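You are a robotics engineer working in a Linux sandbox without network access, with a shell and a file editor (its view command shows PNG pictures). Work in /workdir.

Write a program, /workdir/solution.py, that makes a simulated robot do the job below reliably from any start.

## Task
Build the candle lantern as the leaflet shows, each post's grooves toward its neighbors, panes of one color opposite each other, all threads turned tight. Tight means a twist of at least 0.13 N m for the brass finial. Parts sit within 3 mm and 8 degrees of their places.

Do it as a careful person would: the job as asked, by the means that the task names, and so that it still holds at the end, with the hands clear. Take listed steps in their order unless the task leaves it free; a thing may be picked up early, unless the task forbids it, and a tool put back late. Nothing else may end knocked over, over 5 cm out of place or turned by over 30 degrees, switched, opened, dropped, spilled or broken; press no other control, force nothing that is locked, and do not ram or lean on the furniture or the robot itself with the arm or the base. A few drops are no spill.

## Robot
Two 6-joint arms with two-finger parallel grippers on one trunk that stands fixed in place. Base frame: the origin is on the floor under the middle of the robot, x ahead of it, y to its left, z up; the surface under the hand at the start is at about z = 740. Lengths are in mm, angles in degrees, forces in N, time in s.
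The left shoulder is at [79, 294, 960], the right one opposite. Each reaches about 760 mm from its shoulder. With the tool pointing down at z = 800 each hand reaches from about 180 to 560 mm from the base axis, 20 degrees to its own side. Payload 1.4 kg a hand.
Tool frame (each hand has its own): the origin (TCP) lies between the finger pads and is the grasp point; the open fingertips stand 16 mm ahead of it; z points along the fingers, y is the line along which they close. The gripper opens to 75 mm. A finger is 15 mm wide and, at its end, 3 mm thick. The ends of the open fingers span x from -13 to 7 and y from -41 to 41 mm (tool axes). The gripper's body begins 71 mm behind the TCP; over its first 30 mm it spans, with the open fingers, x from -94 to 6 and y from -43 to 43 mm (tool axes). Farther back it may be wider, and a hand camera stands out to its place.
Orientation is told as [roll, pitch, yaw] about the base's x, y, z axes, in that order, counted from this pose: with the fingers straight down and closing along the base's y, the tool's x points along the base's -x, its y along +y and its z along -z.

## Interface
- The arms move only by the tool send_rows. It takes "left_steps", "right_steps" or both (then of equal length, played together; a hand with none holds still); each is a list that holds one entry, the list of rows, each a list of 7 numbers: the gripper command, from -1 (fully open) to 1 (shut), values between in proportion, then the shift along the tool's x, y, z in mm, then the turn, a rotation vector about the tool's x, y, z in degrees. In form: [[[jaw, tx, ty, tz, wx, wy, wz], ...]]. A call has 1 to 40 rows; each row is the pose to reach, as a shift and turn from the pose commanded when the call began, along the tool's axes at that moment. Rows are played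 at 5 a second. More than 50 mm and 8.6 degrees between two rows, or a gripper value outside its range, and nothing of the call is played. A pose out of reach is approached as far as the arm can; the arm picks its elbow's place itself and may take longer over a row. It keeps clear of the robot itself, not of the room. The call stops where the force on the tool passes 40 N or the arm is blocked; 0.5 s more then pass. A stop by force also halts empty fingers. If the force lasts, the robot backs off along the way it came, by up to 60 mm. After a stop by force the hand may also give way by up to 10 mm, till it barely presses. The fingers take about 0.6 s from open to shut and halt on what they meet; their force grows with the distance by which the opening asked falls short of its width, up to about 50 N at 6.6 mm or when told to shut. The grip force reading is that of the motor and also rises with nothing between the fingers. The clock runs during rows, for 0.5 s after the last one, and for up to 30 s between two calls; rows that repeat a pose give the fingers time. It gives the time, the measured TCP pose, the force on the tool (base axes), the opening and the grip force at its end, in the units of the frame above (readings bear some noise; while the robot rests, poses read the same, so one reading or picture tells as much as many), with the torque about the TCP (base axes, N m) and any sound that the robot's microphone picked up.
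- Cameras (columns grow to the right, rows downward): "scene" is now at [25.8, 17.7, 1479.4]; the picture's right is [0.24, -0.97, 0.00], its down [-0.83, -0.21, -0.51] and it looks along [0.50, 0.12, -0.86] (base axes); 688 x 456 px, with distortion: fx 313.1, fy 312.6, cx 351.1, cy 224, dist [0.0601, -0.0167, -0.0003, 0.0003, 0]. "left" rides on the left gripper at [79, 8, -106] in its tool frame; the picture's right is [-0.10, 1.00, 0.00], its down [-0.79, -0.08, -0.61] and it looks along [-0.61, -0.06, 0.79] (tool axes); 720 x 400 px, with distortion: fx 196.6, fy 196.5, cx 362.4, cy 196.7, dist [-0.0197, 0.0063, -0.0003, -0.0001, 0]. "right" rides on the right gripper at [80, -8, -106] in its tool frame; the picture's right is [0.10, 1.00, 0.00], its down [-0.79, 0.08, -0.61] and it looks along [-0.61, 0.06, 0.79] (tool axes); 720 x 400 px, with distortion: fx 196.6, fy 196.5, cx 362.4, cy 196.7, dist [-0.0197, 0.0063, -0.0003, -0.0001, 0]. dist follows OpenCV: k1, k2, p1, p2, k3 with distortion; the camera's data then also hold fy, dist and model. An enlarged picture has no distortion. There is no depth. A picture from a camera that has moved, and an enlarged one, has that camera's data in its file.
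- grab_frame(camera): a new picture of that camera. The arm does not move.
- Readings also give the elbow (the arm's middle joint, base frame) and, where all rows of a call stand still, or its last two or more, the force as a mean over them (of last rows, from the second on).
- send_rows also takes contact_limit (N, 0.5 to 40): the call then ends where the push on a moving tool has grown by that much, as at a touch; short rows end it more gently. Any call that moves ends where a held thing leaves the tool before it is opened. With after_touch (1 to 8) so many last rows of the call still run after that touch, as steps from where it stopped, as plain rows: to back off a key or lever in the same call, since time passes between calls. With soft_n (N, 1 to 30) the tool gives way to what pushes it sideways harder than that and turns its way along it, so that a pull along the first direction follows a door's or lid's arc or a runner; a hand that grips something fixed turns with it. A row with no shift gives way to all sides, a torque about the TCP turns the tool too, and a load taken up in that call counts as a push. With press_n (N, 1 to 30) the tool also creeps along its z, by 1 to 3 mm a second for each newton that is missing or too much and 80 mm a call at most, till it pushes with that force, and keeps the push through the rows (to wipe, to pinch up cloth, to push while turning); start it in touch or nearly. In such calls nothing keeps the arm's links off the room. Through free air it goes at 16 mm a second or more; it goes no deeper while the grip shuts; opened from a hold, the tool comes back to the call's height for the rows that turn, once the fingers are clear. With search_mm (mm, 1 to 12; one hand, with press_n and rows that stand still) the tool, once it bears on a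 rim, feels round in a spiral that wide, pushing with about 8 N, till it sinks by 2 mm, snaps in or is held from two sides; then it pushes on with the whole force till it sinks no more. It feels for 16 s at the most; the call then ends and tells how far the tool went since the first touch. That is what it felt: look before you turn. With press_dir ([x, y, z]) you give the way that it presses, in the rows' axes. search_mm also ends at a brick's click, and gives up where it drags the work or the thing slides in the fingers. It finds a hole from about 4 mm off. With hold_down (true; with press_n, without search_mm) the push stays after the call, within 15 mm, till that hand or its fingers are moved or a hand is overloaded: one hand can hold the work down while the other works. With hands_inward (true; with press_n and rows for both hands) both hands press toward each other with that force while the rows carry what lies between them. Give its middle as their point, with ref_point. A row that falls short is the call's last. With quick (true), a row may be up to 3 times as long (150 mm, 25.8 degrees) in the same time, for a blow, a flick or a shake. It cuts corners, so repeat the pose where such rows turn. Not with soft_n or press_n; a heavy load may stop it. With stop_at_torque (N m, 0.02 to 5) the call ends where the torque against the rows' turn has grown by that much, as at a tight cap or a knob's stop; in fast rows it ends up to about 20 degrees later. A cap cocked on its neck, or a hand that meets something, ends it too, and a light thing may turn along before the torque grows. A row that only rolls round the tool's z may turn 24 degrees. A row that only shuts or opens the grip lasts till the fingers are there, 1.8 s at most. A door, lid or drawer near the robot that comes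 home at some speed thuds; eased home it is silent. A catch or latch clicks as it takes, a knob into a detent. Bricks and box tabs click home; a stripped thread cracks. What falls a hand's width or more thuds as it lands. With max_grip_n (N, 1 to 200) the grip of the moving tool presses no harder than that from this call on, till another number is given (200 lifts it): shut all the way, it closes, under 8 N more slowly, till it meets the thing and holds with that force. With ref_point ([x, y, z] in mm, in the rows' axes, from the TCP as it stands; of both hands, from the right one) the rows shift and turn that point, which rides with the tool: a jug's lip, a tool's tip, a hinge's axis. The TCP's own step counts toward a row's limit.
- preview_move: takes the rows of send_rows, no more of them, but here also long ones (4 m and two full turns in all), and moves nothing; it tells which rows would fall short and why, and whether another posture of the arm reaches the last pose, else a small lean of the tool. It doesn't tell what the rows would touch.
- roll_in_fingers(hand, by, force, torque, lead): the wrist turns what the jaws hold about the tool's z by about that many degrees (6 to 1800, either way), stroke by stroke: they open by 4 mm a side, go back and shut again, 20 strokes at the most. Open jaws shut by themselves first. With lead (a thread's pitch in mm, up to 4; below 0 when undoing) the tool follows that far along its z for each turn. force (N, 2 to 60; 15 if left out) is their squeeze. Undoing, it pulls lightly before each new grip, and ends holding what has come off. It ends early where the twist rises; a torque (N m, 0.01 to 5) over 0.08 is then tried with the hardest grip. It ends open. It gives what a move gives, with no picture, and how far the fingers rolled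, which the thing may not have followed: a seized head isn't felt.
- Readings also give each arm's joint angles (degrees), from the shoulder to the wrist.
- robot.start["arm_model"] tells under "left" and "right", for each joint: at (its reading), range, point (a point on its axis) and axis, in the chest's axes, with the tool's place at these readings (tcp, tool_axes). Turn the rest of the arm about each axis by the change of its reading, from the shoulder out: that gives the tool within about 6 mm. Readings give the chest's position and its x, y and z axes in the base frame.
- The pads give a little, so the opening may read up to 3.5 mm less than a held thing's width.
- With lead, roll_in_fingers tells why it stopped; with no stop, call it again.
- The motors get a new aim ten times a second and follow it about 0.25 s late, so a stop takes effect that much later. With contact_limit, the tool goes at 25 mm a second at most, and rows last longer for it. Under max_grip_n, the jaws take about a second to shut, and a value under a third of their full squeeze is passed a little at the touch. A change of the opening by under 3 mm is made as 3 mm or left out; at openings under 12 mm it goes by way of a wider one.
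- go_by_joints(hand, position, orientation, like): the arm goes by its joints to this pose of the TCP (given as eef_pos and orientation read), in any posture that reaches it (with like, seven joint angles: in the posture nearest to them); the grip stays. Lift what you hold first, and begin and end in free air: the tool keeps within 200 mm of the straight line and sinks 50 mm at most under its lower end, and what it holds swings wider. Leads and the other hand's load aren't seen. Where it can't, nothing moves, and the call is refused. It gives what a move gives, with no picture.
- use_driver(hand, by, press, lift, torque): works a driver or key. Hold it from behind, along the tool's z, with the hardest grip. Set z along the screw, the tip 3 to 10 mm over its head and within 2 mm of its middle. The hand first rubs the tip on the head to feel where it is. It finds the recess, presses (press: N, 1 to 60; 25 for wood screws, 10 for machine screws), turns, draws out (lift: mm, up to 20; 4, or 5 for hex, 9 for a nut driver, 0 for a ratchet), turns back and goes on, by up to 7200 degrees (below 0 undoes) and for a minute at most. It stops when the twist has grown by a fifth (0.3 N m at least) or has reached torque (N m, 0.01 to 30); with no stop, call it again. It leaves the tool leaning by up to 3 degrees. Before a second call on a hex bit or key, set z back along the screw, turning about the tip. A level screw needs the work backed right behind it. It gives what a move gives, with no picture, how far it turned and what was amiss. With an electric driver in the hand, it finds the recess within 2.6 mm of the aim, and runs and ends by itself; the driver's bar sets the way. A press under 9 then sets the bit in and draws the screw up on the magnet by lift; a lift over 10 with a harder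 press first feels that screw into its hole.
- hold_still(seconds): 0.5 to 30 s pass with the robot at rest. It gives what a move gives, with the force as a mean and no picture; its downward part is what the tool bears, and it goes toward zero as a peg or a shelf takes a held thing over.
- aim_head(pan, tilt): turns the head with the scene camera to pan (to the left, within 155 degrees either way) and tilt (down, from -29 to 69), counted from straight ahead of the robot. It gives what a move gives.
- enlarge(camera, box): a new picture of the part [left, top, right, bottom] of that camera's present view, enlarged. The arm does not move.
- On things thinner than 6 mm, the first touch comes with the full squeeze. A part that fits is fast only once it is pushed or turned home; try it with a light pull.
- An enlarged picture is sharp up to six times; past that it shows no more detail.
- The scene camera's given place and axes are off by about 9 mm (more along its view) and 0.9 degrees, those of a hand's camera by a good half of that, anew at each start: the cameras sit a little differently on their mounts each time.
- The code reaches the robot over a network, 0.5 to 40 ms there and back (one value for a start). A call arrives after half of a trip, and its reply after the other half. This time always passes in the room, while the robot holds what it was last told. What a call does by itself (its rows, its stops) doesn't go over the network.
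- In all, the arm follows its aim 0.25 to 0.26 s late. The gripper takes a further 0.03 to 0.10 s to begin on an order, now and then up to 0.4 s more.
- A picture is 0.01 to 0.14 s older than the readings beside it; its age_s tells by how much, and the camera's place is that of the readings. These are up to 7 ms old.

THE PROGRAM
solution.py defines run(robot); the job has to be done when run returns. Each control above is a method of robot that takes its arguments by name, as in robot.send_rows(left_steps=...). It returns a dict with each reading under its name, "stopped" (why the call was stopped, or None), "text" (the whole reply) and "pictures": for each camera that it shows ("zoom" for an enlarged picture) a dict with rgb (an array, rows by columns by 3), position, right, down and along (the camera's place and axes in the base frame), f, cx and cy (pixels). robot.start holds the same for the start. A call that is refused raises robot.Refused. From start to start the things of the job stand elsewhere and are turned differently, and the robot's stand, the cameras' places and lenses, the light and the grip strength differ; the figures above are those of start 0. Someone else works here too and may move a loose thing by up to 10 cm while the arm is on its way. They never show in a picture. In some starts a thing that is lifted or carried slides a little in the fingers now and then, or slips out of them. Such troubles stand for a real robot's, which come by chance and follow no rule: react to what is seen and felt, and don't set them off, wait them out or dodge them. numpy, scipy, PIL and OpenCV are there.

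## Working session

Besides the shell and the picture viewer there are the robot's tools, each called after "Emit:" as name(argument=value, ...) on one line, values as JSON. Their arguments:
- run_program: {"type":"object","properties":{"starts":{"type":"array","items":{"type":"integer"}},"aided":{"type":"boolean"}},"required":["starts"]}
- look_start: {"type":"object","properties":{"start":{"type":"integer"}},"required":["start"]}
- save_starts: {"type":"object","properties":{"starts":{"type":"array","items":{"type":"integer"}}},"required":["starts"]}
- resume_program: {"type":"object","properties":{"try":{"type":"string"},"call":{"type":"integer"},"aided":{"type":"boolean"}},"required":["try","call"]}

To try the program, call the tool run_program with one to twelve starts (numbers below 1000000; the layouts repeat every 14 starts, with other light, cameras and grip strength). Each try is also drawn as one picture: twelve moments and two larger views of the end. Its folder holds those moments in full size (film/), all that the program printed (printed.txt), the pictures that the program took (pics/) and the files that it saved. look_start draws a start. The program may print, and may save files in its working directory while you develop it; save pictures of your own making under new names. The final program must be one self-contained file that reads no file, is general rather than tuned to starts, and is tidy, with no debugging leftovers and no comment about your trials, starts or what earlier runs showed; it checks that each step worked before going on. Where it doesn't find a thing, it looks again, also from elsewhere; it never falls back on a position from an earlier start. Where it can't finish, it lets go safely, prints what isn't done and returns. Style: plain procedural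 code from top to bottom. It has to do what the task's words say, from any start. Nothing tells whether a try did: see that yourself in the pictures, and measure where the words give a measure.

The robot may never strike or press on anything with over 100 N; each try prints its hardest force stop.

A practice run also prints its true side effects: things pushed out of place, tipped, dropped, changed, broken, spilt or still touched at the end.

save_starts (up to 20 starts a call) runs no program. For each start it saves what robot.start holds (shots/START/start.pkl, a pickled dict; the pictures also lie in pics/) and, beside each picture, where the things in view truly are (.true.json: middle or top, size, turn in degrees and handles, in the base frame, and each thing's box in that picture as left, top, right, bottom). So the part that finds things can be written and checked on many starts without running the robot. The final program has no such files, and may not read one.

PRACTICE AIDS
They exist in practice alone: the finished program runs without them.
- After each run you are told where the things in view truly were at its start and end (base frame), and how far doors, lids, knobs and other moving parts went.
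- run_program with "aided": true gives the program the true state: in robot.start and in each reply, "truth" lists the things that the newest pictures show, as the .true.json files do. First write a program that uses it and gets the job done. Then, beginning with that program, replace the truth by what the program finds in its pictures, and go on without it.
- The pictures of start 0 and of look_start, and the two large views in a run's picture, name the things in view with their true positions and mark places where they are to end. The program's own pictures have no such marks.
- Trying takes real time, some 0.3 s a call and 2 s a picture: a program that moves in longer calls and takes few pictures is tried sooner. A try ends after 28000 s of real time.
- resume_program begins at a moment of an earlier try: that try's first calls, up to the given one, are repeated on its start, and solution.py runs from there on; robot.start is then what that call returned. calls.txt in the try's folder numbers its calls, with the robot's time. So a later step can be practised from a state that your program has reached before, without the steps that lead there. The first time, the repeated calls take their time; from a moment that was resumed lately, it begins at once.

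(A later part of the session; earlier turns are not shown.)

```bash
cd /workdir/src; cat p3_move.py p4_see.py
```

```text
# ---------------------------------------------------------------- moving

def command(name, **arguments):
    try:
        reply = getattr(world.robot, name)(**arguments)
    except world.robot.Refused as refusal:
        raise Trouble('the robot refused: %s' % refusal)
    if 'clock' in reply:
        world.reply = reply
        note_readings()
    return reply


def read_pose(hand):
    axes = Rotation.from_euler('xyz', world.reply[hand + '_orientation'], degrees=True).as_matrix()
    return pose(world.reply[hand + '_eef_pos'], axes @ FINGERS_DOWN)


def note_readings():
    for hand, arm in world.arms.items():
        joints = solve_joints(hand, read_pose(hand))
        if np.isnan(joints).any():
            joints = np.delete(world.reply[hand + '_joint angles'], 2)
        arm.readings, arm.joints = joints, true_joints(hand, joints, arm.errors)
        arm.opening = world.reply[hand + '_grip_width']
        arm.force = np.array(world.reply[hand + '_force'])
        arm.body.local = tool_at(hand, arm.joints)
        arm.body.shape = hand_shape(SIDE[hand], round(max(arm.opening, 0)))


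def hand_pose(hand):
    return world.arms[hand].body.local


def aim_of(hand):
    """The true pose that the arm was last told to take."""
    arm = world.arms[hand]
    readings = solve_joints(hand, arm.aim)
    return hand_pose(hand) if np.isnan(readings).any() else tool_at(hand, true_joints(hand, readings, arm.errors))


def load_of(hand):
    return next((b for b in things() if b.parent is world.arms[hand].grip), None)


def astray(hand, aim):
    miss = to_six(inverse(aim) @ read_pose(hand))
    return length(miss[:3]) > 10 or length(miss[3:]) > 8


def play(hand, joints, **options):
    """Sends the arm through these true joint angles. Gives the reason if it was stopped."""
    arm = world.arms[hand]
    if np.isnan(joints).any():
        raise Trouble('a pose is out of reach')
    poses = chain(hand, joints - deviation(hand, joints, arm.errors))[0]
    for first in range(0, len(poses), 40):
        part = poses[first:first + 40]
        rows = [[arm.jaw] + row for row in to_six(inverse(arm.aim) @ part).tolist()]
        stopped = command('send_rows', **{hand + '_steps': [rows]}, **options)['stopped']
        if not stopped and astray(hand, part[-1]):
            rest()
            stopped = 'it fell short' if astray(hand, part[-1]) else None
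        if stopped:
            note_stop(hand, part, stopped)
            return stopped
        arm.aim = part[-1]
    return None


def note_stop(hand, poses, reason):
    """After a stop the commanded pose is the measured one; after a touch that was asked for, it lies on the rows' line."""
    arm = world.arms[hand]
    ends = np.concatenate([arm.aim[None], poses])
    arm.aim, arm.rests = read_pose(hand), 1
    if 'as was asked' in reason:
        line = np.concatenate([ends[:1]] + [between(a, b, .3) for a, b in zip(ends, ends[1:])])[:, :3, 3]
        arm.aim[:3, 3] = line[length(line - arm.aim[:3, 3]).argmin()]


def settle(hand):
    """Lets the arm come to rest. Rows count from the commanded pose, which is not told: the readings refine it."""
    arm = world.arms[hand]
    rest()
    arm.rests = min(arm.rests + 1, 12)
    gain = np.repeat((max(1 / arm.rests, .6), 1 / arm.rests), 3)
    arm.aim = arm.aim @ from_six(gain * to_six(inverse(arm.aim) @ read_pose(hand)))


def glide(hand, T, step=20., **options):
    """Moves the tool along a straight line."""
    return play(hand, joints_for(hand, between(aim_of(hand), T, step)), **options)


def set_jaws(hand, opening, rows=1, **options):
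    arm = world.arms[hand]
    arm.jaw = float(np.clip(1 - 2 * opening / 75, -1, 1))
    command('send_rows', **{hand + '_steps': [[[arm.jaw, 0, 0, 0, 0, 0, 0]] * rows]}, **options)


def rest(seconds=.5):
    command('hold_still', seconds=seconds)


def as_read(hand, joints):
    """Points on the hand and the middles of the arm's balls, where the robot itself takes them to be."""
    T, points = chain(hand, joints - deviation(hand, joints, world.arms[hand].errors))
    return apply(T, hand_shape(SIDE[hand], 60).skin[::11]), along_links(points)[..., 7:, :]


def surroundings(hand, ignore=(), postures=None):
    """Points on all that this arm must keep clear of. The other arm counts as it stands, or in these postures."""
    other, ball = OTHER[hand], skin_of(prism(circle(BALL, count=6), -BALL / 2, BALL / 2), 30)
    points = [skin_points(standing_but(ignore))]
    middles = [(0, 0, z) for z in range(750, 1450, 50)] + [shoulder(h) - z * UP for h in SIDE for z in (0, 50, 100)]
    guarded = [NOWHERE[None, :3, 3]]
    for joints in [world.arms[other].joints] if postures is None else postures:
        move = tool_at(other, joints) @ inverse(hand_pose(other))
        points.append(apply(move, skin_points(family(world.arms[other].body))))
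        middles += list(arm_balls(other, joints))
        skin, links = as_read(other, joints)
        guarded += [skin, (links[:, None] + ball).reshape(-1, 3)]
    points = np.vstack(points + [(np.array(middles)[:, None] + ball).reshape(-1, 3)])
    return Record(points=points, tree=cKDTree(points), guarded=cKDTree(np.vstack(guarded)))


def stack_faces(faces):
    most = max(len(f) for f in faces)
    return np.array([f[np.arange(most) % len(f)] for f in faces])


def bulk(solids):
    corners = np.vstack(solids)
    return Record(faces=stack_faces([faces_of(s) for s in solids]), corners=corners, low=corners.min(0), high=corners.max(0))


def hand_bulk(hand, opening):
    return bulk(hand_shape(SIDE[hand], round(opening)).solids)


def loaded_bulk(hand):
    arm = world.arms[hand]
    loads = [apply(inverse(hand_pose(hand)) @ where(b), b.shape.box) for b in family(arm.body)[1:]]
    return bulk(arm.body.shape.solids + loads)


def guard_gap(hand, joints, around):
    """How far the arm is from the zones round the pedestal and the other arm, which the robot will not enter."""
    skin, links = as_read(hand, joints)
    gaps = [(np.abs(skin) - PEDESTAL).max(-1).min(-1)]
    gaps += [around.guarded.query(p, distance_upper_bound=reach + 25)[0].min(-1) - reach for p, reach in ((skin, 54), (links, 54 + BALL))]
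    return np.min(gaps, 0)


def clearance(hand, joints, mover, around, most=30.):
    """For each set of joint angles, the gap between the arm and the table or the points around, up to most."""
    T = tool_at(hand, joints)
    height = apply(T, mover.corners)[..., 2].min(-1) - TABLE
    gaps = np.minimum(np.minimum(height + 3, 3 * height - 2), most)
    gaps = np.minimum(gaps, around.tree.query(arm_balls(hand, joints)[:, 8:], distance_upper_bound=BALL + most)[0].min(-1) - BALL)
    gaps = np.minimum(gaps, 3 * guard_gap(hand, joints, around))
    middles = apply(T, [(mover.low + mover.high) / 2])[:, 0]
    for i, near in enumerate(around.tree.query_ball_point(middles, length(mover.high - mover.low) / 2 + most)):
        points = apply(inverse(T[i]), around.points[near])
        points = points[((points > mover.low - most) & (points < mover.high + most)).all(-1)]
        if len(points):
            gaps[i] = min(gaps[i], (mover.faces[..., :3] @ points.T + mover.faces[..., 3:]).max(1).min())
    return gaps


def sweep(hand, joints):
    """The places of the tool, the camera side of the hand and the elbow: their travel measures a move."""
    T, points = chain(hand, joints)
    return np.concatenate([apply(T, [(0, 0, 0), (90, 0, -110), (-90, 0, -60)]), points[..., 1:2, :]], -2)


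def joint_steps(hand, start, end, step, turn=7.5):
    fine = start + (end - start) * np.linspace(0, 1, 13)[:, None]
    T = chain(hand, fine)[0]
    count = 12 * max(length(np.diff(sweep(hand, fine), axis=0)).max() / step,
                     length(to_six(inverse(T[:-1]) @ T[1:])[:, 3:]).max() / turn, 1e-3)
    count = int(np.ceil(count))
    return start + (end - start) * (np.arange(1, count + 1) / count)[:, None]


def find_route(hand, goal, margin):
    """Joint angles to pass through on a free way to the goal, or None."""
    start = world.arms[hand].joints
    mover, around = loaded_bulk(hand), surroundings(hand)
    ends = np.array([start, goal])
    end_gaps, end_sweeps = clearance(hand, ends, mover, around, margin), sweep(hand, ends)

    def free(joints):
        away = length(sweep(hand, joints)[:, None] - end_sweeps).max(-1)
        need = np.minimum((np.maximum(end_gaps, -1) - 2 + .15 * away).min(-1), margin)
        return clearance(hand, joints, mover, around, margin) >= need - 1e-6

    def passable(a, b):
        steps = joint_steps(hand, a, b, 14.)
        return all(free(steps[k::4]).all() for k in range(min(4, len(steps))))

    if passable(start, goal):
        return [goal]
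    for spread in (12, 25, 40):
        share = np.clip(world.random.uniform(-.3, 1.3, (90, 1)), 0, 1)
        vias = start + (goal - start) * share + world.random.normal((0, -1, 0, 0, 0, 0), .7, (90, 6)) * spread
        vias = vias[slack(hand, vias) > 2]
        nodes = np.vstack([ends, vias[free(vias)]])
        places = sweep(hand, nodes)
        cost = length(places[:, None] - places).max(-1) + np.abs(nodes[:, None] - nodes).max(-1) + 20
        cost[0, 1] = cost[1, 0] = np.inf
        checked = set()
        for _ in range(60):
            distance, before = dijkstra(cost, indices=1, return_predecessors=True)
            if np.isinf(distance[0]):
                break
            way = [0]
            while way[-1] != 1:
                way.append(before[way[-1]])
            for a, b in zip(way, way[1:]):
                if (a, b) not in checked and not passable(nodes[a], nodes[b]):
                    cost[a, b] = cost[b, a] = np.inf
                    break
                checked.add((a, b))
            else:
                return nodes[way[1:]]
    return None


def forget_drift(hand):
    """Drops the correction that the last look made to the arm's pose: it holds only near there."""
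    arm = world.arms[hand]
    arm.errors = arm_errors(hand, arm.errors.values)
    note_readings()


def try_travel(hand, goal, margin):
    """Takes the arm to these joint angles, round all that is known. Gives whether it got there."""
    arm = world.arms[hand]
    for _ in range(2):
        forget_drift(hand)
        route = None if np.isnan(goal).any() else find_route(hand, goal, margin)
        if route is None:
            return False
        ends, step = [arm.joints] + list(route), 30. if load_of(hand) else 45.
        stopped = play(hand, np.vstack([joint_steps(hand, a, b, step) for a, b in zip(ends, ends[1:])]))
        check_hold(hand)
        if not stopped:
            return True
        if stopped != 'it fell short' or length(arm.force) > 10:
            raise Trouble('the %s arm was stopped: %s' % (hand, stopped))
    return False


def travel(hand, goal):
    if not try_travel(hand, goal, 22):
        raise Trouble('no free way for the %s arm' % hand)


def park(hand):
    """Swings the arm aside, out of the way and out of the scene camera's view."""
    goal = joints_for(hand, tool(shoulder(hand) + (20, 270 * SIDE[hand], 90), 85 * SIDE[hand], 30))
    if np.abs(goal - world.arms[hand].joints).max() > 10:
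        travel(hand, goal)


def park_both():
    """Parks the empty hand first; one that is boxed in has its turn after the other."""
    first, second = sorted(SIDE, key=lambda hand: load_of(hand) is not None)
    try:
        park(first)
    except Trouble:
        park(second)
        park(first)
    park(second)


def begin(robot):
    world.robot, world.reply = robot, robot.start
    world.bodies.clear()
    for camera, picture in robot.start['pictures'].items():
        world.lenses[camera] = Record(size=np.array(picture['rgb'].shape[1::-1]), f=picture['f'],
                                      centre=np.array([picture['cx'], picture['cy']]), k1=picture.get('dist', [0])[0],
                                      table=np.array([210., 205., 185.]))
    for hand in SIDE:
        body = add_body(hand + ' hand', 'hand', read_pose(hand))
        mount = inverse(read_pose(hand)) @ camera_pose(robot.start['pictures'][hand])
        add_body(hand, 'camera', mount, body)
        world.arms[hand] = Record(body=body, grip=add_body(hand + ' grip', 'grip', pose(), body), mount=mount,
                                  aim=read_pose(hand), rests=1, jaw=-1., calibrated=False, goal=None, tries=0,
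                                  errors=arm_errors(hand, ERROR_MEAN))
    note_readings()


# ---------------------------------------------------------------- pictures

def camera_pose(picture):
    u, _, v = np.linalg.svd(np.column_stack([picture['right'], picture['down'], picture['along']]))
    return pose(picture['position'], u @ v)


def window(camera, points, pad):
    """The middle and half size of the part of a camera's view that holds these points."""
    lens = world.lenses[camera]
    seen = apply(inverse(where(world.bodies[camera])), points)
    slope = np.clip(seen[:, :2] / np.maximum(seen[:, 2:], 1), -2.2, 2.2)
    pixels = np.clip(slope * (1 + lens.k1 * (slope ** 2).sum(1, keepdims=True)) * lens.f + lens.centre, 0, lens.size)
    half = np.clip(np.ptp(pixels, axis=0) / 2 + pad, lens.size / 12, lens.size / 2)
    return np.clip((pixels.min(0) + pixels.max(0)) / 2, half, lens.size - half), half


def enlarged(camera, middle, half):
    box = np.concatenate([np.maximum(middle - half, 0), np.minimum(middle + half, world.lenses[camera].size)])
    return command('enlarge', camera=camera, box=box.tolist())['pictures']['zoom']


def snap(camera, points, pad=12.):
    """An enlarged picture of these points."""
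    return as_picture(camera, enlarged(camera, *window(camera, points, pad)))


def mosaic(camera, points):
    """A picture of these points that is joined from four enlarged ones."""
    middle, half = window(camera, points, 0)
    tiles = [enlarged(camera, middle + corner * half / 2, half / 2 + 6) for corner in CORNERS]
    f = np.mean([tile['f'] for tile in tiles])
    low = np.min([-np.array([t['cx'], t['cy']]) * f / t['f'] for t in tiles], 0)
    high = np.max([(np.array(t['rgb'].shape[1::-1]) - (t['cx'], t['cy'])) * f / t['f'] for t in tiles], 0)
    size = (high - low).astype(int)
    rgb = np.zeros((size[1], size[0], 3), np.float32)
    for tile in tiles:
        scale = f / tile['f']
        shift = np.array([[scale, 0, -tile['cx'] * scale - low[0]], [0, scale, -tile['cy'] * scale - low[1]]])
        part = cv2.warpAffine(tile['rgb'].astype(np.float32), shift, size, borderValue=(-1e4,) * 3)
        both = (part[..., 1] > 30) & (rgb[..., 1] > 30)
        gain = np.median(rgb[both] / (part[both] + 1e-3)) if both.any() else 1
        rgb = np.where(rgb > 0, rgb, np.maximum(part * gain, 0))
    return as_picture(camera, dict(rgb=rgb, f=f, cx=-low[0], cy=-low[1]))


def as_picture(camera, data):
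    return Record(camera=world.bodies[camera], rgb=data['rgb'], f=data['f'], centre=np.array([data['cx'], data['cy']]),
                  smooth=cv2.GaussianBlur(data['rgb'].astype(np.float32), (0, 0), .7), size=np.array(data['rgb'].shape[1::-1]),
                  maps={})


def corners_of(bodies):
    return np.vstack([apply(where(b), b.shape.box) for b in bodies])


def project(picture, seen):
    return seen[..., :2] / np.maximum(seen[..., 2:], 1.) * picture.f + picture.centre


def inside(picture, seen, border=3):
    pixels = project(picture, seen)
    return (seen[..., 2] > 25) & ((pixels > border) & (pixels < picture.size - 1 - border)).all(-1)


def solids_in(picture):
    """The faces of all solids that may hide something in this picture, in the camera's frame, and their colours."""
    back, solids = inverse(where(picture.camera)), [(np.array([[0, 0, 1., 1e6]]), 'grey')]
    for body in world.bodies.values():
        if body.shape and found(body):
            T = back @ where(body)
            seen = apply(T, body.shape.box)
            pixels = project(picture, seen)
            if (seen[:, 2] > 0).any() and (pixels.max(0) > 0).all() and (pixels.min(0) < picture.size).all():
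                solids += [(f @ inverse(T), 'grey' if body.kind == 'leaflet' else body.shape.colour) for f in body.shape.faces]
    ball = faces_of(prism(circle(BALL, count=6), -BALL, BALL))
    for hand, arm in world.arms.items():
        if hand != picture.camera.name:
            solids += [(ball @ pose(-middle), 'grey') for middle in apply(back, arm_balls(hand, arm.joints))]
    faces, colours = zip(*solids)
    return stack_faces(faces).astype(np.float32), np.array(colours)


def blockers(picture):
    return solids_in(picture)[0]


def entering(faces, seen):
    """For each point in the camera's frame and each solid, after what share of its way the line of sight enters that."""
    slope = faces[..., :3] @ seen.T.astype(np.float32)
    slope[np.abs(slope) < 1e-6] = 1e-6
    cross = -(faces[..., 3:] + .3) / slope
    enter, leave = np.where(slope < 0, cross, -np.inf).max(1), np.where(slope > 0, cross, np.inf).min(1)
    return np.where((enter < leave) & (enter > .1), enter, np.inf).T


def unhidden(faces, seen):
    """Which points, given in the camera's frame, have a free line of sight."""
    return entering(faces, seen).min(-1) >= 1


def outline(form, eye, spacing):
    """Points on the edges and silhouettes of a shape as seen from eye, and their directions."""
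    stride, lines = max(int(spacing), 1), []
    for x, y, low, high, radius in form.tubes:
        toward = np.arctan2(eye[1] - y, eye[0] - x)
        aside = np.arccos(min(radius / np.hypot(eye[0] - x, eye[1] - y), 1))
        for angle in (toward - aside, toward + aside):
            lines.append(prism([(x + radius * np.cos(angle), y + radius * np.sin(angle))], low, high))
    for height, radius in form.balls:
        across = np.linalg.svd([eye - height * UP])[2][1:]
        points = circle(radius, count=20) @ across + height * UP
        lines += list(zip(points, np.roll(points, 1, 0)))
    points, ways = line_points(lines, stride)
    return np.vstack([form.points[stride // 2::stride], points]), np.vstack([form.ways[stride // 2::stride], ways])


def edges_in(picture, body, faces, pixels=7.):
    """The visible edge points of a body in the camera's frame, and the normals of the edges in the picture."""
    T = inverse(where(picture.camera)) @ where(body)
    spacing = min(pixels * length(apply(T, [body.shape.middle])[0]) / picture.f, body.shape.radius / 8)
    points, ways = outline(body.shape, inverse(T)[:3, 3], spacing)
    seen, ways = apply(T, points), ways @ T[:3, :3].T
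    shown = inside(picture, seen)
    seen, ways = seen[shown], ways[shown]
    along = project(picture, seen + .1 * ways) - project(picture, seen)
    shown = unhidden(faces, seen) & (length(along) > .015 * picture.f / length(seen))
    return seen[shown], (along[shown] / length(along[shown])[:, None])[:, ::-1] * (-1, 1)


def nearest_edges(picture, pixels, normals, spread):
    """How far along each normal the likeliest edge of the picture lies, and how clear it is (0 to 1)."""
    reach = int(np.ceil(2.5 * spread)) + 1
    steps = np.arange(-reach - 1, reach + 2)
    profile = 0
    for shift in range(-2, 3):
        grid = ((pixels + shift * normals[:, ::-1] * (1, -1))[:, None] + steps[:, None] * normals[:, None]).astype(np.float32)
        profile = profile + cv2.remap(picture.smooth, grid[..., 0], grid[..., 1], cv2.INTER_LINEAR, borderMode=cv2.BORDER_REPLICATE) / 5
    slope = length(profile[:, 2:] - profile[:, :-2]) / 2
    contrast = slope[:, 1:-1] / (cv2.blur(profile.mean(2), (9, 1), borderType=cv2.BORDER_REPLICATE)[:, 2:-2] + 25)
    peak = (slope[:, 1:-1] >= slope[:, :-2]) & (slope[:, 1:-1] > slope[:, 2:]) & (contrast > .012)
    score = peak * np.sqrt(np.minimum(contrast, .15)) * np.exp(-.5 * (steps[2:-2] / spread) ** 2)
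    i, j = np.arange(len(pixels)), score.argmax(1)
    a, b, c = slope[i, j], slope[i, j + 1], slope[i, j + 2]
    offset = steps[j + 2] + np.clip(.5 * (a - c) / np.minimum(a - 2 * b + c, -1e-6), -1, 1)
    return offset, peak[i, j] * np.minimum(contrast[i, j] / .06, 1)


def fit(pictures, bodies, freedom, spreads=(4, 3, 2, 1.5, 1.2)):
    """Moves the bodies named in freedom until the edges of the given bodies lie on those in the pictures.

    freedom holds, for each name, how far that body may be off along and about its own axes. Gives for each body the
    share of its edge points that fit and their number, and the covariance of the moves.
    """
    free = [world.bodies[name] for name in freedom]
    scale = np.concatenate([np.asarray(f, float) for f in freedom.values()])
    origins, moves = [b.local for b in free], np.zeros(len(scale))
    for spread in spreads:
        slopes, offsets, weights, owners = [np.zeros((0, len(scale)))], [[]], [[]], [[]]
        for picture in pictures:
            faces, back = blockers(picture), inverse(where(picture.camera))
            for index, body in enumerate(bodies):
                seen, normals = edges_in(picture, body, faces)
                if len(seen) == 0:
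                    continue
                offset, weight = nearest_edges(picture, project(picture, seen), normals, spread)
                pull = np.column_stack([normals, -(normals * seen[:, :2]).sum(1) / seen[:, 2]]) * picture.f / seen[:, 2:]
                slope = np.zeros((len(seen), len(free), 6))
                for k, mover in enumerate(free):
                    sign = any(b is mover for b in lineage(body)) - any(b is mover for b in lineage(picture.camera))
                    if sign:
                        T = back @ where(mover)
                        slope[:, k] = sign * np.hstack([pull @ T[:3, :3], np.radians(np.cross(seen - T[:3, 3], pull) @ T[:3, :3])])
                slopes.append(slope.reshape(len(seen), -1) * scale)
                offsets.append(offset)
                weights.append(weight)
                owners.append(np.full(len(seen), index))
        slopes, offsets, weights, owners = map(np.concatenate, (slopes, offsets, weights, owners))
        step = np.zeros(len(scale))
        for _ in range(5):
            trust = weights / (1 + (2 * (slopes @ step - offsets) / spread) ** 2) / max(spread, 2) ** 2
            knowledge = slopes.T @ (trust[:, None] * slopes) + np.eye(len(scale))
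            step = np.linalg.solve(knowledge, slopes.T @ (trust * offsets) - moves)
        moves += step
        for body, origin, six in zip(free, origins, (moves * scale).reshape(-1, 6)):
            body.local = origin @ from_six(six)
    good = (np.abs(slopes @ step - offsets) < 1) & (weights > 0)
    count = {b.name: int((owners == i).sum()) for i, b in enumerate(bodies)}
    share = {b.name: good[owners == i].sum() / max(count[b.name], 1) for i, b in enumerate(bodies)}
    return Record(share=share, count=count, overall=good.sum() / max(len(good), 1),
                  covariance=np.linalg.inv(knowledge) * np.outer(scale, scale))


# Colours beside the table's, as the logarithms of brightness, red over green and green over blue: mean and spread.
COLOURS = {'walnut': ((-.9, .26, .21), (.33, .09, .09)), 'pine': ((-.4, .14, .26), (.25, .055, .085)),
           'brass': ((-.8, .25, .85), (.7, .2, .2)), 'pink': ((-.48, .39, -.1), (.35, .16, .1)),
           'teal': ((-.6, -.55, .06), (.4, .25, .1)), 'ivory': ((-.05, .01, .03), (.25, .04, .06)),
           'table': ((-.08, 0, .01), (.17, .03, .04))}


def lookup(picture, image, seen, *layer):
    x, y = np.moveaxis(np.clip(project(picture, seen).round(), 0, picture.size - 1).astype(int), -1, 0)
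    return image[(*layer, y, x)]


def sector(picture, seen, ahead):
    """The layer of an edge map for edges that run from the points seen toward those ahead."""
    return np.round((bearing(project(picture, ahead) - project(picture, seen)) + 90) / 22.5).astype(int) % 8


def table_depth(picture, pixels):
    """The points of the table's plane that these pixels show, in the camera's frame."""
    T, rays = where(picture.camera), np.column_stack([(pixels - picture.centre) / picture.f, np.ones(len(pixels))])
    return rays * (T[2, 3] - TABLE) / np.maximum(-rays @ T[2, :3], .2)[:, None]


def table_colour(picture):
    """The colour of the bare table in a picture, or in the camera's last one that showed enough of it."""
    lens, T = world.lenses[picture.camera.name], where(picture.camera)
    seen = table_depth(picture, world.random.uniform(0, picture.size - 1, (1500, 2)))
    points = apply(T, seen)
    seen = seen[(room_on_table(points) > 15) & (points[:, 2] < TABLE + 1)]
    colours = lookup(picture, picture.smooth, seen[unhidden(blockers(picture), seen)])
    if len(colours) > 60:
        lens.table = np.median(colours[colours.sum(1) >= np.percentile(colours.sum(1), 40)], 0)
    return lens.table


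def room_on_table(points):
    """How far inside the table's edges these points lie."""
    return -(points[..., :2] @ world.table[:, :2].T + world.table[:, 2]).max(-1)


def colour_map(picture, colour):
    """For each pixel, from 0 to 1, how like this colour it is."""
    if 'features' not in picture.maps:
        red, green, blue = np.moveaxis(np.log((picture.smooth + 8) / (table_colour(picture).astype(np.float32) + 8)), -1, 0)
        picture.maps['features'] = (red + green + blue) / 3, red - green, np.minimum(green - blue, .9)
    if colour not in picture.maps:
        square = sum(((f - mean) / spread) ** 2 for f, mean, spread in zip(picture.maps['features'], *COLOURS[colour]))
        picture.maps[colour] = cv2.GaussianBlur(1 / (1 + (square / 4) ** 3), (0, 0), 1.)
    return picture.maps[colour]


def edge_map(picture, blur):
    """For eight directions and each pixel, from 0 to 255, how near an edge with that normal is."""
    if blur not in picture.maps:
        xx = xy = yy = 0
        for channel in cv2.split(picture.smooth):
            gx, gy = cv2.Sobel(np.log(channel + 25), -1, 1, 0) / 8, cv2.Sobel(np.log(channel + 25), -1, 0, 1) / 8
            xx, xy, yy = xx + gx * gx, xy + gx * gy, yy + gy * gy
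        layers = []
        for angle in np.arange(8, dtype=np.float32) * np.pi / 8:
            across = np.abs(xx * np.cos(angle) ** 2 + xy * np.sin(2 * angle) + yy * np.sin(angle) ** 2)
            layer = np.clip((np.sqrt(across) - 1.5 * np.sqrt(np.abs(xx + yy - across)) - .004) / .035, 0, 1)
            layer = cv2.dilate((255 * layer).astype(np.uint8), np.ones((2 * int(blur / 2) + 1,) * 2))
            layers.append(cv2.GaussianBlur(layer, (0, 0), blur / 2 + .3))
        picture.maps[blur] = np.array(layers)
    return picture.maps[blur]


def thin(points, count):
    return points[world.random.permutation(len(points))[:count]]


def template(picture, bodies, count=250):
    """What shows of the bodies, in the camera's frame: edge points with normals, and points of each colour."""
    faces, back = blockers(picture), inverse(where(picture.camera))
    edges = thin(np.vstack([np.hstack(edges_in(picture, b, faces)) for b in bodies]), count)
    ways = np.column_stack([edges[:, 4], -edges[:, 3], np.zeros(len(edges))])
    paint = {}
    for body in bodies:
        seen = apply(back @ where(body), thin(body.shape.paint, 400) * (.92, .92, 1))
        seen = seen[inside(picture, seen)]
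        on_top = apply(back @ where(body), body.shape.box)[:, 2].min()
        front = seen * np.minimum(1, max(on_top, 30) / seen[:, 2:]) if len(bodies) == 1 else seen * (1 - 4 / length(seen))[:, None]
        paint.setdefault(body.shape.colour, []).append(seen[unhidden(faces, front)])
    paint = {colour: thin(np.vstack(points), count // 2) for colour, points in paint.items()}
    return Record(edges=edges[:, :3], ways=ways, paint={c: p for c, p in paint.items() if len(p) > 5})


def match(picture, marks, moves, blur, vacant=None):
    """How well a template fits the picture's colours and its edges after each of these moves."""
    def counts(seen):
        return inside(picture, seen, 0) * (1 if vacant is None else lookup(picture, vacant, seen))

    colour, edge = np.zeros(len(moves)), np.zeros(len(moves))
    for name, points in marks.paint.items():
        seen = apply(moves, points)
        colour += (lookup(picture, colour_map(picture, name), seen) * counts(seen)).mean(-1) / len(marks.paint)
    if blur and len(marks.edges):
        seen = apply(moves, marks.edges)
        layer = sector(picture, seen, apply(moves, marks.edges + marks.ways))
        edge = (lookup(picture, edge_map(picture, blur), seen, layer) * counts(seen)).mean(-1) / 255
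    return colour, edge


def search(pictures, bodies, mover, spread, rounds=4, count=600):
    """Tries random moves of mover and keeps the one after which the bodies fit the pictures best."""
    views = [(p, template(p, bodies), inverse(where(p.camera)) @ where(mover)) for p in pictures]
    middle, spread = np.zeros(6), np.asarray(spread, float)
    width = spread.copy()
    for blur in [6] * (rounds - 2) + [2, 2]:
        sixes = np.vstack([np.zeros(6), middle, middle + world.random.normal(0, 1, (count, 6)) * width])
        score = -.004 * ((sixes / (spread + 1e-9)) ** 2).sum(1)
        for picture, marks, T in views:
            moves = inverse(from_six(sixes)) if mover is picture.camera else T @ from_six(sixes) @ inverse(T)
            score += sum(match(picture, marks, moves, blur)) / len(views)
        best = sixes[np.argsort(-score)[:12]]
        middle, width = best[0], .7 * best.std(0) + .1 * width
    mover.local = mover.local @ from_six(middle)
    return score.max()


def on_table(shift, turn, lift=1e-3, lean=1e-3):
    return np.array([shift, shift, lift, lean, lean, turn])
```

```bash
cd /workdir/src; cat p5_find.py p6z_hunt.py
```

```text
# ---------------------------------------------------------------- finding things

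WORK_AREA = np.stack(np.meshgrid(np.arange(150., 900, 6), np.arange(-560., 620, 6), TABLE), -1).reshape(-1, 3)
SYMMETRY = {'leaflet': 120, 'base': 90, 'frame': 90, 'holder': 180, 'rack': 360}
LOOSE = ['rack', 'holder', 'base', 'frame', 'leaflet', 'cup', 'candle'] + ['finial %d' % i for i in range(4)]


def lay_out_model():
    """Enters all things of the job; they stay nowhere until they are found."""
    for name in LOOSE:
        add_body(name, name.split()[0], NOWHERE)
    for i in range(4):
        add_body('post %d' % i, 'post', PEG_SEATS[i], world.bodies['holder'])
        add_body('pane %d' % i, PANES[i // 2], SLOT_SEATS[i], world.bodies['rack'])


def distance_to_arms(points):
    return np.min([length(points[..., :2] - shoulder(hand)[:2]) for hand in SIDE], 0)


def floor_points(ignore=()):
    """A search tree of the points of the table that things other than these stand over."""
    return cKDTree(skin_points(standing_but([b for root in ignore for b in family(root)]))[:, :2])


def pattern(root):
    """Coloured points and upper edges of a body and its load, in its own frame, and points just beside it."""
    paint, edges, skin = {}, [], []
    for body in family(root):
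        T, form = inverse(where(root)) @ where(body), body.shape
        upper = form.paint[form.paint[:, 2] >= form.paint[:, 2].max() / 2]
        paint.setdefault(form.colour, []).append(apply(T, upper * (.9, .9, 1)))
        level = (form.points[:, 2] >= upper[:, 2].min()) & (np.abs(form.ways[:, 2]) < .1)
        edges.append(np.hstack([apply(T, form.points[level]), form.ways[level] @ T[:3, :3].T]))
        skin.append(apply(T, form.skin))
    edges = thin(np.vstack(edges), 80)
    beside = world.random.uniform(-1, 1, (2000, 3)) * (root.shape.box[0] + (16, 16, 0))
    beside = thin(beside[cKDTree(np.vstack(skin)).query(beside)[0] > 9], 50)
    return Record(edges=edges[:, :3], ways=edges[:, 3:], beside=beside,
                  paint={colour: thin(np.vstack(points), 50) for colour, points in paint.items()})


def vacant_pixels(picture, root):
    """The part of a picture that no other known thing covers."""
    vacant, back = np.ones(picture.size[::-1], np.uint8), inverse(where(picture.camera))
    for body in things():
        if found(body) and lineage(body)[-1] is not root:
            for solid in body.shape.solids:
                seen = apply(back @ where(body), solid)
                if seen[:, 2].min() > 25:
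                    cv2.fillConvexPoly(vacant, cv2.convexHull(project(picture, seen).astype(np.int32)), 0)
    return cv2.erode(vacant, np.ones((5, 5)))


def likely_places(picture, root, count):
    """The poses on the table at which a body fits the picture best."""
    marks, back, vacant = pattern(root), inverse(where(picture.camera)), vacant_pixels(picture, root)
    own = colour_map(picture, root.shape.colour) * vacant
    others = [b for b in things() if b is not root and b.parent is None and found(b)]
    places = WORK_AREA[(distance_to_arms(WORK_AREA) < 740 + .4 * root.shape.radius) & (room_on_table(WORK_AREA) > -15)]
    places = places[inside(picture, apply(back, places), 0)]
    if others and len(places):
        taken = cKDTree(np.vstack([apply(where(b), b.shape.paint)[:, :2] for b in others]))
        places = places[taken.query(places[:, :2])[0] > min(root.shape.box[0, :2].min() - 6, 40)]
    if root.kind in SYMMETRY:
        colour, points = list(marks.paint.items())[-1]
        likeness = colour_map(picture, colour) * vacant
        shares = piecewise(lambda p: lookup(picture, likeness, apply(back, p[:, None] + points * (.7, .7, 1))).mean(-1), places, 2000)
        places = places[np.argsort(-shares)[:900]]

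    def score(T):
        spill = 0 if root.kind == 'candle' else lookup(picture, own, apply(back @ T, marks.beside)).mean(-1)
        return sum(match(picture, marks, back @ T, 6, vacant)) - .7 * spill

    yaws = np.arange(-150, -150 + SYMMETRY.get(root.kind, 1), 3 if root.kind == 'leaflet' else 9)
    poses = upright(places[:, None], yaws).reshape(-1, 4, 4)
    scores, best = piecewise(score, poses, 1000), []
    while len(best) < count and len(scores):
        best.append(poses[scores.argmax()])
        far = length(poses[:, :3, 3] - best[-1][:3, 3]) > max(root.shape.radius / 4, 20)
        poses, scores = poses[far], scores[far]
    return best


def tell_colour(pictures, pane):
    top = apply(where(pane), prism(circle(35) * (1, 0), 100, 112))
    pane.kind = max(PANES, key=lambda kind: sum(
        lookup(p, colour_map(p, SHAPES[kind].colour), apply(inverse(where(p.camera)), top)).sum() for p in pictures))
    pane.shape = SHAPES[pane.kind]


def face_grooves(pictures, post):
    """Turns a post of the model by quarters so that its grooves lie as in the pictures. Gives the turn."""
    start, shares = post.local, {}
    post.shape = POST_HEAD
    for yaw in (0, 90, 180, -90):
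        post.local = start @ upright(yaw=yaw)
        result = fit(pictures, [post], {post.name: on_table(.4, 1, .3)}, (2, 1.5))
        shares[yaw] = result.overall * (result.count[post.name] > 15) + .05 * (yaw == 0)
    yaw = max(shares, key=shares.get)
    post.shape, post.local = SHAPES['post'], start @ upright(yaw=yaw)
    return yaw


def stand_on_table(camera, root):
    """Slides a body along the line of sight until it stands upright on the table."""
    eye, point = spot(camera), apply(where(root), [root.shape.middle])[0]
    height = root.shape.middle[2]
    point = eye + (point - eye) * (TABLE + height - eye[2]) / (point[2] - eye[2])
    root.local = upright(point, yaw_of(where(root))) @ pose(-root.shape.middle)


def confirm(camera, root):
    """Fits a body on the table to a close picture. Gives that picture if the body truly is there."""
    bodies, big = family(root), root.kind in SYMMETRY
    picture = snap(camera, corners_of(bodies), 10)
    search([picture], bodies, root, (3, 3, 5, .6, .6, 3) if big else (3, 3, 0, 0, 0, 0), 5, 400)
    freedom = {root.name: on_table(8, 3, 8, 1) if big else on_table(4, 1e-3)}
    for pane in bodies[1:] if root.kind == 'rack' else ():
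        tell_colour([picture], pane)
        search([picture], [pane], pane, (1, .2, 0, 2.2, 0, .1), 3, 150)
        freedom[pane.name] = (1, .2, 1e-3, 1.5, .1, .2)
    fit([picture], bodies, freedom, (6, 4, 3, 2))
    for post in bodies[1:] if root.kind == 'holder' else ():
        face_grooves([picture], post)
    result = fit([picture], bodies, freedom, (2, 1.5, 1.2))
    colour = match(picture, template(picture, bodies), np.eye(4)[None], 0)[0][0]
    stand_on_table(picture.camera, root)
    picture.maps.clear()
    return picture if result.overall > .45 and colour > .4 and sum(result.count.values()) > 12 else None


def find(picture, root):
    """Looks for a body all over a picture. Gives a close picture of it, or None."""
    root.local, tries = NOWHERE, []
    for T in likely_places(picture, root, 4 if root.kind in SYMMETRY else 8):
        root.local = T
        tries.append((search([picture], family(root), root, (4, 4, 0, 0, 0, 4 * (root.kind in SYMMETRY)), 4, 200), root.local))
    for _, T in sorted(tries, key=lambda t: -t[0])[:3]:
        root.local = T
        close = confirm(picture.camera.name, root)
        if close:
            return close
    root.local = NOWHERE
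    return None


def overview():
    return mosaic('scene', prism(np.array([(200, -480), (200, 560), (800, -450), (800, 520)]), TABLE, TABLE + 120))


def note_table_outline(picture):
    """Finds the edges of the table, as far as they lie in the picture."""
    grid = np.stack(np.meshgrid(np.arange(120., 900, 5), np.arange(-620., 700, 5), TABLE), -1)[:, :, 0]
    seen = apply(inverse(where(picture.camera)), grid)
    top = (lookup(picture, colour_map(picture, 'table'), seen) > .4) & inside(picture, seen)
    _, labels, sizes, _ = cv2.connectedComponentsWithStats(cv2.morphologyEx(top.astype(np.uint8), cv2.MORPH_OPEN, np.ones((5, 5))))
    world.table = ConvexHull(grid[labels == 1 + sizes[1:, cv2.CC_STAT_AREA].argmax()][:, :2]).equations


def level_camera(pictures, roots):
    """Corrects the scene camera's pose so that these bodies stand flat on the table."""
    freedom = {'scene': np.repeat((10, 1), 3), **{root.name: on_table(20, 3) for root in roots}}
    fit(pictures, [b for root in roots for b in family(root) if root.kind != 'rack' or b is root], freedom, (8, 6, 4, 3, 2, 1.5, 1.2))


def first_survey():
    park_both()
    command('aim_head', pan=5, tilt=55)
    rest()
    half = world.lenses['scene'].size / 2
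    add_body('scene', 'camera', camera_pose(enlarged('scene', half, half)))
    lay_out_model()
    world.table = ConvexHull(rectangle(170, 400, 500, 50)).equations
    picture = overview()
    note_table_outline(picture)
    big = things('rack', 'holder', 'base', 'frame')
    close = [find(picture, root) for root in big]
    level_camera([p for p in close if p], [root for root in big if found(root)])
    for name in LOOSE[4:]:
        find(picture, world.bodies[name])


def in_view(hand, T, points):
    """For poses of the hand, which of the points its camera sees past the fingers."""
    seen = apply(inverse(T @ world.bodies[hand].local), points)
    x, y = np.moveaxis(seen[..., :2] / np.maximum(seen[..., 2:], 1), -1, 0)
    return (seen[..., 2] > 60) & (np.abs(x) < 1.2) & (y > -.92) & (y < -.12)


def in_sight(eyes, points, around, near=8.):
    """For each eye, which of the points it has a free line of sight to."""
    ways = eyes[..., None, :] - points
    steps = np.arange(near, 200, 6.)[:, None] / length(ways)[..., None, None]
    return around.tree.query(points[:, None] + ways[..., None, :] * steps, distance_upper_bound=7)[0].min(-1) > 6


def random_hand_poses(hand, low, high, count):
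    """Reachable poses with the tool in a box, and their joint angles."""
    position = world.random.uniform(low, high, (count, 3))
    yaw = bearing(position - shoulder(hand)) + world.random.uniform(-110, 110, count)
    T = tool(position, yaw, world.random.uniform(-10, 75, count)) @ pose(axes=about([1, 0, 0], world.random.normal(0, 14, count)))
    joints = joints_for(hand, T)
    reached = slack(hand, joints) > 5
    return T[reached], joints[reached]


def best_view(hand, points, weights):
    """The joint angles from which the hand's camera sees most of these points, and which of them it sees."""
    T, joints = random_hand_poses(hand, (200, 200 * SIDE[hand] - 380, 950), (680, 200 * SIDE[hand] + 380, 1120), 6000)
    eyes, around = (T @ world.bodies[hand].local)[:, :3, 3], surroundings(hand)
    shown = in_view(hand, T, points) & (length(points - eyes[:, None]) < 1.5 * (eyes[:, None, 2] - TABLE))
    best = thin(np.argsort(-(shown @ weights))[:150], 60)
    best = best[clearance(hand, joints[best], loaded_bulk(hand), around, 45) > 40]
    if len(best) == 0:
        raise Trouble('the %s hand has nowhere to look from' % hand)
    shown = shown[best] & in_sight(eyes[best], points, around)
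    return joints[best][(shown @ weights).argmax()], shown[(shown @ weights).argmax()]


def poses_facing(hand, point, count):
    """Reachable poses of the hand, well above the table, in which its camera faces a point, and their joint angles."""
    yaw = bearing(point - shoulder(hand)) + world.random.uniform(-130, 130, count)
    T = tool(np.zeros(3), yaw, world.random.uniform(-10, 85, count)) @ pose(axes=about(AHEAD, world.random.normal(0, 20, count)))
    seen = unit(world.random.uniform((-.9, -.75, 1), (.9, -.3, 1), (count, 1, 3))) * world.random.uniform(180, 460, (count, 1, 1))
    T = pose(point - apply(T @ world.bodies[hand].local, seen)[:, 0]) @ T
    joints = joints_for(hand, T)
    reached = (slack(hand, joints) > 5) & (T[:, 2, 3] > TABLE + 100)
    return T[reached], joints[reached]


def watch(hand, points, across, postures=None, ignore=()):
    """Brings this hand's camera to where it sees these points, looking along across if it can.

    It keeps clear of the other arm in these postures. Where it finds no such place, it stays where it is.
    """
    middle = points.mean(0)
    T, joints = poses_facing(hand, middle, 9000)
    eyes = (T @ world.bodies[hand].local)[:, :3, 3]
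    costs = 1 - np.abs(unit(middle - eyes) @ across) + np.abs(length(middle - eyes) - 230) / 400
    costs += np.maximum(20 - slack(hand, joints), 0) / 50 + 2 * (1 - in_view(hand, T, points).mean(-1))
    best = np.argsort(costs)[:900]
    costs[best] += 1.5 * (1 - in_sight(eyes[best], points, surroundings(hand, ignore, postures), 22).mean(-1))
    best = best[np.argsort(costs[best])]
    mover, around, tries = loaded_bulk(hand), surroundings(hand, postures=postures), 0
    for i in best:
        if tries < 4 and clearance(hand, joints[[i]], mover, around, 45)[0] > 40:
            tries += 1
            if try_travel(hand, joints[i], 30):
                settle(hand)
                return


# ---------------------------------------------------------------- finding things again, also parts that have fallen

# By how much a part may lean when it rests on something level.
RESTING = {'cup': (0, 90, 180), 'candle': (0, 90, 180), 'frame': (0,), 'post': (0, 90, 90, 90), 'finial': (0, 90, 118),
           **dict.fromkeys(PANES, (90,))}
SIGHTS = all_round(160)
PLAIN_EDGE = .3


@lru_cache
def aspects(kind):
    """Points inside a shape and on it, and for each direction in SIGHTS its visible edges and how large it looks."""
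    form, views = SHAPES[kind], []
    faces, corners = stack_faces(form.faces), np.vstack(form.solids)
    for sight in SIGHTS:
        eye = form.middle + 400 * sight
        points, ways = outline(form, eye, 1 + form.radius // 30)
        weights = unhidden(faces @ pose(eye), points - eye) * length(np.cross(ways, sight))
        picks = np.searchsorted(weights.cumsum(), weights.sum() * (np.arange(70) + .5) / 70)
        views.append((points[picks], ways[picks], weights.sum(), ConvexHull(corners @ np.linalg.svd([sight])[2][1:].T).volume))
    points, ways, extent, area = map(np.array, zip(*views))
    inner = world.random.uniform(form.box.min(0), form.box.max(0), (1000, 3))
    inner = inner[((faces[..., :3] @ inner.T + faces[..., 3:]).max(1) < -.8).any(0)]
    return Record(points=points, ways=ways, extent=extent / extent.mean(), area=area / area.mean(), inner=inner[:50],
                  outer=np.vstack([thin(corners, 32), thin(form.skin, 50)]))


def clues(picture, colour):
    """What a picture shows that the known things do not explain: patches of a colour, and edges, coarse and fine."""
    faces, colours = solids_in(picture)
    cells = picture.size * 170 // picture.size[0]
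    pixels = (np.stack(np.meshgrid(*map(np.arange, cells)), -1).reshape(-1, 2) + .5) * picture.size / cells
    seen = table_depth(picture, pixels)
    shares = piecewise(lambda part: entering(faces, part), seen, 1500)
    bare = np.where(room_on_table(apply(where(picture.camera), seen)) > 0, 'table', 'grey')
    behind = np.where(shares.min(1) < 1, colours[shares.argmin(1)], bare)

    def spread_out(values):
        return cv2.resize(values.reshape(cells[::-1]).astype(np.float32), picture.size, interpolation=cv2.INTER_NEAREST)

    paint = colour_map(picture, colour) - sum(spread_out(behind == c) * colour_map(picture, c) for c in COLOURS if c in behind)
    paint *= 1 - cv2.dilate(spread_out((behind == 'grey') | (behind == colour)), np.ones((5, 5)))
    known = np.zeros((8, *picture.size[::-1]), np.uint8)
    for body in standing():
        points, normals = edges_in(picture, body, faces, 2)
        x, y = project(picture, points).astype(int).T
        for turn in (-1, 0, 1):
            known[(np.round(bearing(normals) / 22.5).astype(int) + turn) % 8, y, x] = 255
    edges = {}
    for blur in (10, 3):
        near = np.array([cv2.dilate(layer, np.ones((blur + 5,) * 2)) > 0 for layer in known]) | (spread_out(behind == 'grey') > 0)
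        edges[blur] = np.where(near, np.minimum(edge_map(picture, blur), int(255 * PLAIN_EDGE)), edge_map(picture, blur))
    picture.maps.clear()
    return Record(picture=picture, back=inverse(where(picture.camera)), paint=paint, edges=edges,
                  depth=spread_out(seen[:, 2] * np.minimum(shares.min(1), 1)))


def evidence(clue, kind, T, blur):
    """How much a picture speaks for a part in each of these poses; what is hidden counts neither for nor against."""
    picture, look, C = clue.picture, aspects(kind), clue.back @ T
    view = ((inverse(C)[:, :3, 3] - SHAPES[kind].middle) @ SIGHTS.T).argmax(1)

    def shows(seen):
        return inside(picture, seen, 0) & (seen[..., 2] < lookup(picture, clue.depth, seen) + 6)

    inner, seen = apply(C, look.inner), apply(C, look.points[view])
    layer = sector(picture, seen, apply(C, look.points[view] + look.ways[view]))
    edge = (lookup(picture, clue.edges[blur], seen, layer) / 255 - PLAIN_EDGE) * shows(seen)
    paint = lookup(picture, clue.paint, inner) * shows(inner)
    return paint.mean(-1) * look.area[view] + 1.5 * edge.mean(-1) * look.extent[view]


def relief():
    """For each square mm of the table, the height of what stands there."""
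    heights = np.full((1400, 1000), TABLE, np.float32)
    for solid in sorted((apply(where(b), s) for b in standing() for s in b.shape.solids), key=lambda s: s[:, 2].max()):
        cv2.fillConvexPoly(heights, cv2.convexHull((solid[:, :2] + (0, 700)).astype(np.int32)), solid[:, 2].max())
    return cv2.erode(heights, np.ones((5, 5)))


def gap_under(kind, T, heights):
    """How far a part in these poses could sink; below zero it lies too deep."""
    points = apply(T, aspects(kind).outer)
    x, y = np.moveaxis(np.clip(points[..., :2] + (0, 700), 0, (999, 1399)).astype(int), -1, 0)
    return (points[..., 2] - heights[y, x]).min(-1)


def berths(kind):
    """Where a part of this kind can sit in something: pairs of that thing and the pose in it."""
    places = [('base', SEATS[kind])] + [('holder', PEG_SEATS)] * (kind == 'post') + [('rack', SLOT_SEATS)] * (kind in PANES)
    return [(world.bodies[name], seat) for name, seats in places for seat in seats if found(world.bodies[name])]


def about_middle(kind, axes):
    return pose(SHAPES[kind].middle, axes) @ pose(-SHAPES[kind].middle)


def middle_of(kind, T):
    return apply(T, [SHAPES[kind].middle])[..., 0, :]


def random_poses(kind, places):
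    """Poses of a part with its middle at these places: half of them as on something level, half of them leaning."""
    count, random = len(places), world.random
    spin = about(UP, random.choice((0, 90, 180, 270), count) * (kind == 'post'))
    axes = about(UP, random.uniform(0, 360, count)) @ about(AHEAD, random.choice(RESTING[kind], count)) @ spin
    lean = about(AHEAD, random.choice((0, 0, 25, 90), count) * random.uniform(0, 1, count))
    return pose(places, about(UP, random.uniform(0, 360, count)) @ lean @ axes) @ pose(-SHAPES[kind].middle)


def likeliest(pictures, body, places, seeds, count):
    """The poses of a lost part that explain the pictures best, and their scores: random guesses, bred for some rounds."""
    kind, heights, found_clues = body.kind, relief(), [clues(picture, body.shape.colour) for picture in pictures]
    seeds = np.array([where(parent) @ seat @ turn for parent, seat in berths(kind) for turn in QUARTERS] + list(seeds))
    near = max(body.shape.radius / 4, 12)

    def lowered(T):
        return piecewise(lambda part: raised(part, -gap_under(kind, part, heights)), T, 2000)

    def score(T, blur):
        seated = cKDTree(middle_of(kind, seeds)).query(middle_of(kind, T))[0] < 5
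        unlikely = np.minimum(np.abs(gap_under(kind, T, heights)) / (20 if len(pictures) == 1 else 80), .15 if len(pictures) > 1 else 1)
        return np.mean([evidence(clue, kind, T, blur) for clue in found_clues], 0) - unlikely * ~seated

    def fittest(T, scores, groups, each):
        """The best few of each of the best groups of like poses."""
        marks, chosen = np.hstack([middle_of(kind, T), T[:, :3, 2] * near]), []
        left = np.argsort(-scores)
        while len(left) and len(chosen) < groups:
            like = length(marks[left] - marks[left[0]]) < near
            chosen.append(left[like][:each])
            left = left[~like]
        return np.concatenate(chosen)

    T = np.concatenate([seeds, lowered(random_poses(kind, places[room_on_table(places) > -10]))])
    for step, groups, blur in ((1, 120, 10), (.7, 60, 10), (.5, 30, 10), (.35, 20, 10), (.25, 12, 3), (.15, 10, 3), (.1, 8, 3), (.06, 8, 3)):
        T = T[fittest(T, piecewise(lambda part: score(part, blur), T, 2000), groups, 3)]
        parents = T[world.random.integers(len(T), size=3000)]
        sixes = world.random.normal(0, step, (3000, 6)) * np.repeat((7, 14), 3) * (world.random.uniform(size=(3000, 6)) < .6)
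        middles = middle_of(kind, parents)
        children = pose(middles) @ from_six(sixes) @ pose(-middles) @ parents
        T = np.concatenate([T, children[:1500], lowered(children[1500:])])
    scores = piecewise(lambda part: score(part, 3), T, 2000)
    best = fittest(T, scores, count, 1)
    return Record(poses=T[best], scores=scores[best], score=lambda pose_: score(pose_[None], 3)[0])


def settle_in(body):
    """Notes how a part that was found lies: in a seat, upright on the table, or fallen."""
    if body.kind not in ROUND and lean_of(body.local) > 90:
        body.local = body.local @ FLIPS[body.kind]
    for parent, seat in berths(body.kind):
        miss = inverse(where(parent) @ seat) @ body.local
        if lean_of(miss) < 6 and length(miss[:2, 3]) < 4 and abs(miss[2, 3]) < 8:
            attach(body, parent)
            return
    body.fallen = lean_of(body.local) > 7 or abs(body.local[2, 3] - TABLE) > 4 or body.kind in PANES
    if not body.fallen:
        body.local = upright((*middle_of(body.kind, body.local)[:2], TABLE), yaw_of(body.local))
    elif body.kind in ROUND:
        body.local = body.local @ upright(yaw=bearing(body.local[2, :2]))


FLIPS = {kind: about_middle(kind, about(unit(AHEAD + LEFT * (kind == 'post')), 180)) for kind in RESTING}


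def free_hands():
    return [hand for hand, arm in world.arms.items() if arm.calibrated and not load_of(hand)]


def inspect(body, T):
    """Looks from three sides at a place where a lost part may lie, about in the pose T. Gives whether it is there."""
    middle, body.local = middle_of(body.kind, T), T
    points = apply(T, aspects(body.kind).inner[:12])
    for hand in sorted(free_hands(), key=lambda h: length(middle - shoulder(h))):
        watch(hand, points, unit(np.array([.2, -SIDE[hand], -1])), ignore=[body])
    body.local = NOWHERE
    hands = [hand for hand in free_hands() if in_view(hand, hand_pose(hand), points).mean() > .5]
    pictures = [snap(camera, middle + all_round(14) * (body.shape.radius + 30), 0) for camera in hands + ['scene']]
    return recognise(pictures, body, T)


def recognise(pictures, body, T):
    """Fits a lost part to close pictures of the place round the pose T. Gives whether it is there."""
    places = middle_of(body.kind, T) + world.random.normal(0, 8 + body.shape.radius / 6, (25000, 3))
    guesses, fits = likeliest(pictures, body, places, [T], 4), []
    alike = QUARTERS if body.kind == 'post' else [pose(), FLIPS[body.kind]] if body.kind in ROUND else [pose()]
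    for guess in guesses.poses[guesses.scores > guesses.scores[0] - .25]:
        for turn in alike:
            body.local = guess @ turn
            result = fit(pictures, [body], {body.name: np.repeat((3, 4), 3)}, (4, 3, 2, 1.5))
            fits.append(Record(pose=body.local, share=result.overall, score=guesses.score(body.local)))
    best = max(fits, key=lambda f: f.score + f.share)
    body.local = best.pose
    if best.score > .3 and best.share > .35:
        settle_in(body)
    else:
        body.local = NOWHERE
    return found(body)


def find_lost(picture, lost):
    """Looks for lost things all over a picture, and inspects the places where parts may lie."""
    leads = []
    for body in [b for b in lost if not found(b)]:
        if body.kind not in RESTING:
            find(picture, body)
            continue
        places = world.random.uniform(WORK_AREA.min(0), WORK_AREA.max(0), (150000, 3))
        if body.last is not None:
            places[:60000] = middle_of(body.kind, body.last) + world.random.normal(0, 80, (60000, 3))
        places[:, 2] = TABLE
        places = places[inside(picture, apply(inverse(where(picture.camera)), places), -40) & (distance_to_arms(places) < 780)]
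        guesses = likeliest([picture], body, places[:90000], [], 8)
        leads += [(score, body, T) for score, T in zip(guesses.scores, guesses.poses) if score > .3]
    tried = []
    for _, body, T in sorted(leads, key=lambda lead: -lead[0]):
        place = middle_of(body.kind, T)
        before = [p for kind, p in tried if kind == body.kind]
        if not found(body) and len(before) < 4 and all(length(place - p) > 30 for p in before):
            tried.append((body.kind, place))
            inspect(body, T)


def seek_from_above(lost):
    """Looks for things with the hand cameras, first where the scene camera cannot see."""
    points = WORK_AREA[(distance_to_arms(WORK_AREA) < 720) & (room_on_table(WORK_AREA) > 10)] + 12 * UP
    points = points[floor_points().query(points[:, :2])[0] > 12]
    hidden = ~in_sight(spot(world.bodies['scene']), points, surroundings('left', postures=[]))
    points = np.vstack([thin(points[hidden], 110), thin(points, 90)])
    weights = np.where(np.arange(len(points)) < min(hidden.sum(), 110), 1, .15)
    for body in [b for b in lost if b.last is not None]:
        weights *= 1 + 4 * (length(points[:, :2] - body.last[:2, 3]) < 130)
    for _ in range(8 if free_hands() else 0):
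        if all(map(found, lost)):
            break
        park_both()
        views = {hand: best_view(hand, points, weights) for hand in free_hands()}
        hand = max(views, key=lambda h: views[h][1] @ weights)
        joints, shown = views[hand]
        weights[shown] *= .05
        if shown.any() and try_travel(hand, joints, 35):
            settle(hand)
            find_lost(mosaic(hand, np.vstack([points[shown] + offset for offset in prism(rectangle(30, 30), -12, 60)])), lost)


def resurvey(suspect=None):
    """With both arms aside, checks that the things are where the model has them, and seeks those that are not."""
    park_both()
    rest()
    for root in [b for b in standing() if b.parent is None]:
        shown = in_sight(spot(world.bodies['scene']), thin(skin_points([root]), 60), surroundings('left', family(root)))
        if root.fallen or ((root.kind not in ROUND or shown.mean() > .5) and not confirm('scene', root)):
            lose(root)
    if suspect and suspect.kind in RESTING and any(suspect is b for b in standing()):
        lose(suspect)
    lost = [b for b in things() if b.parent is None and not found(b)]
    lost.sort(key=lambda b: b.kind in RESTING)
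    if lost:
        find_lost(overview(), lost)
    for body in lost:
        if not found(body) and body.kind in RESTING and body.last is not None:
            inspect(body, raised(body.last, -max(gap_under(body.kind, body.last, relief()), 0)))
    if not all(map(found, lost)):
        seek_from_above(lost)
    park_both()
```

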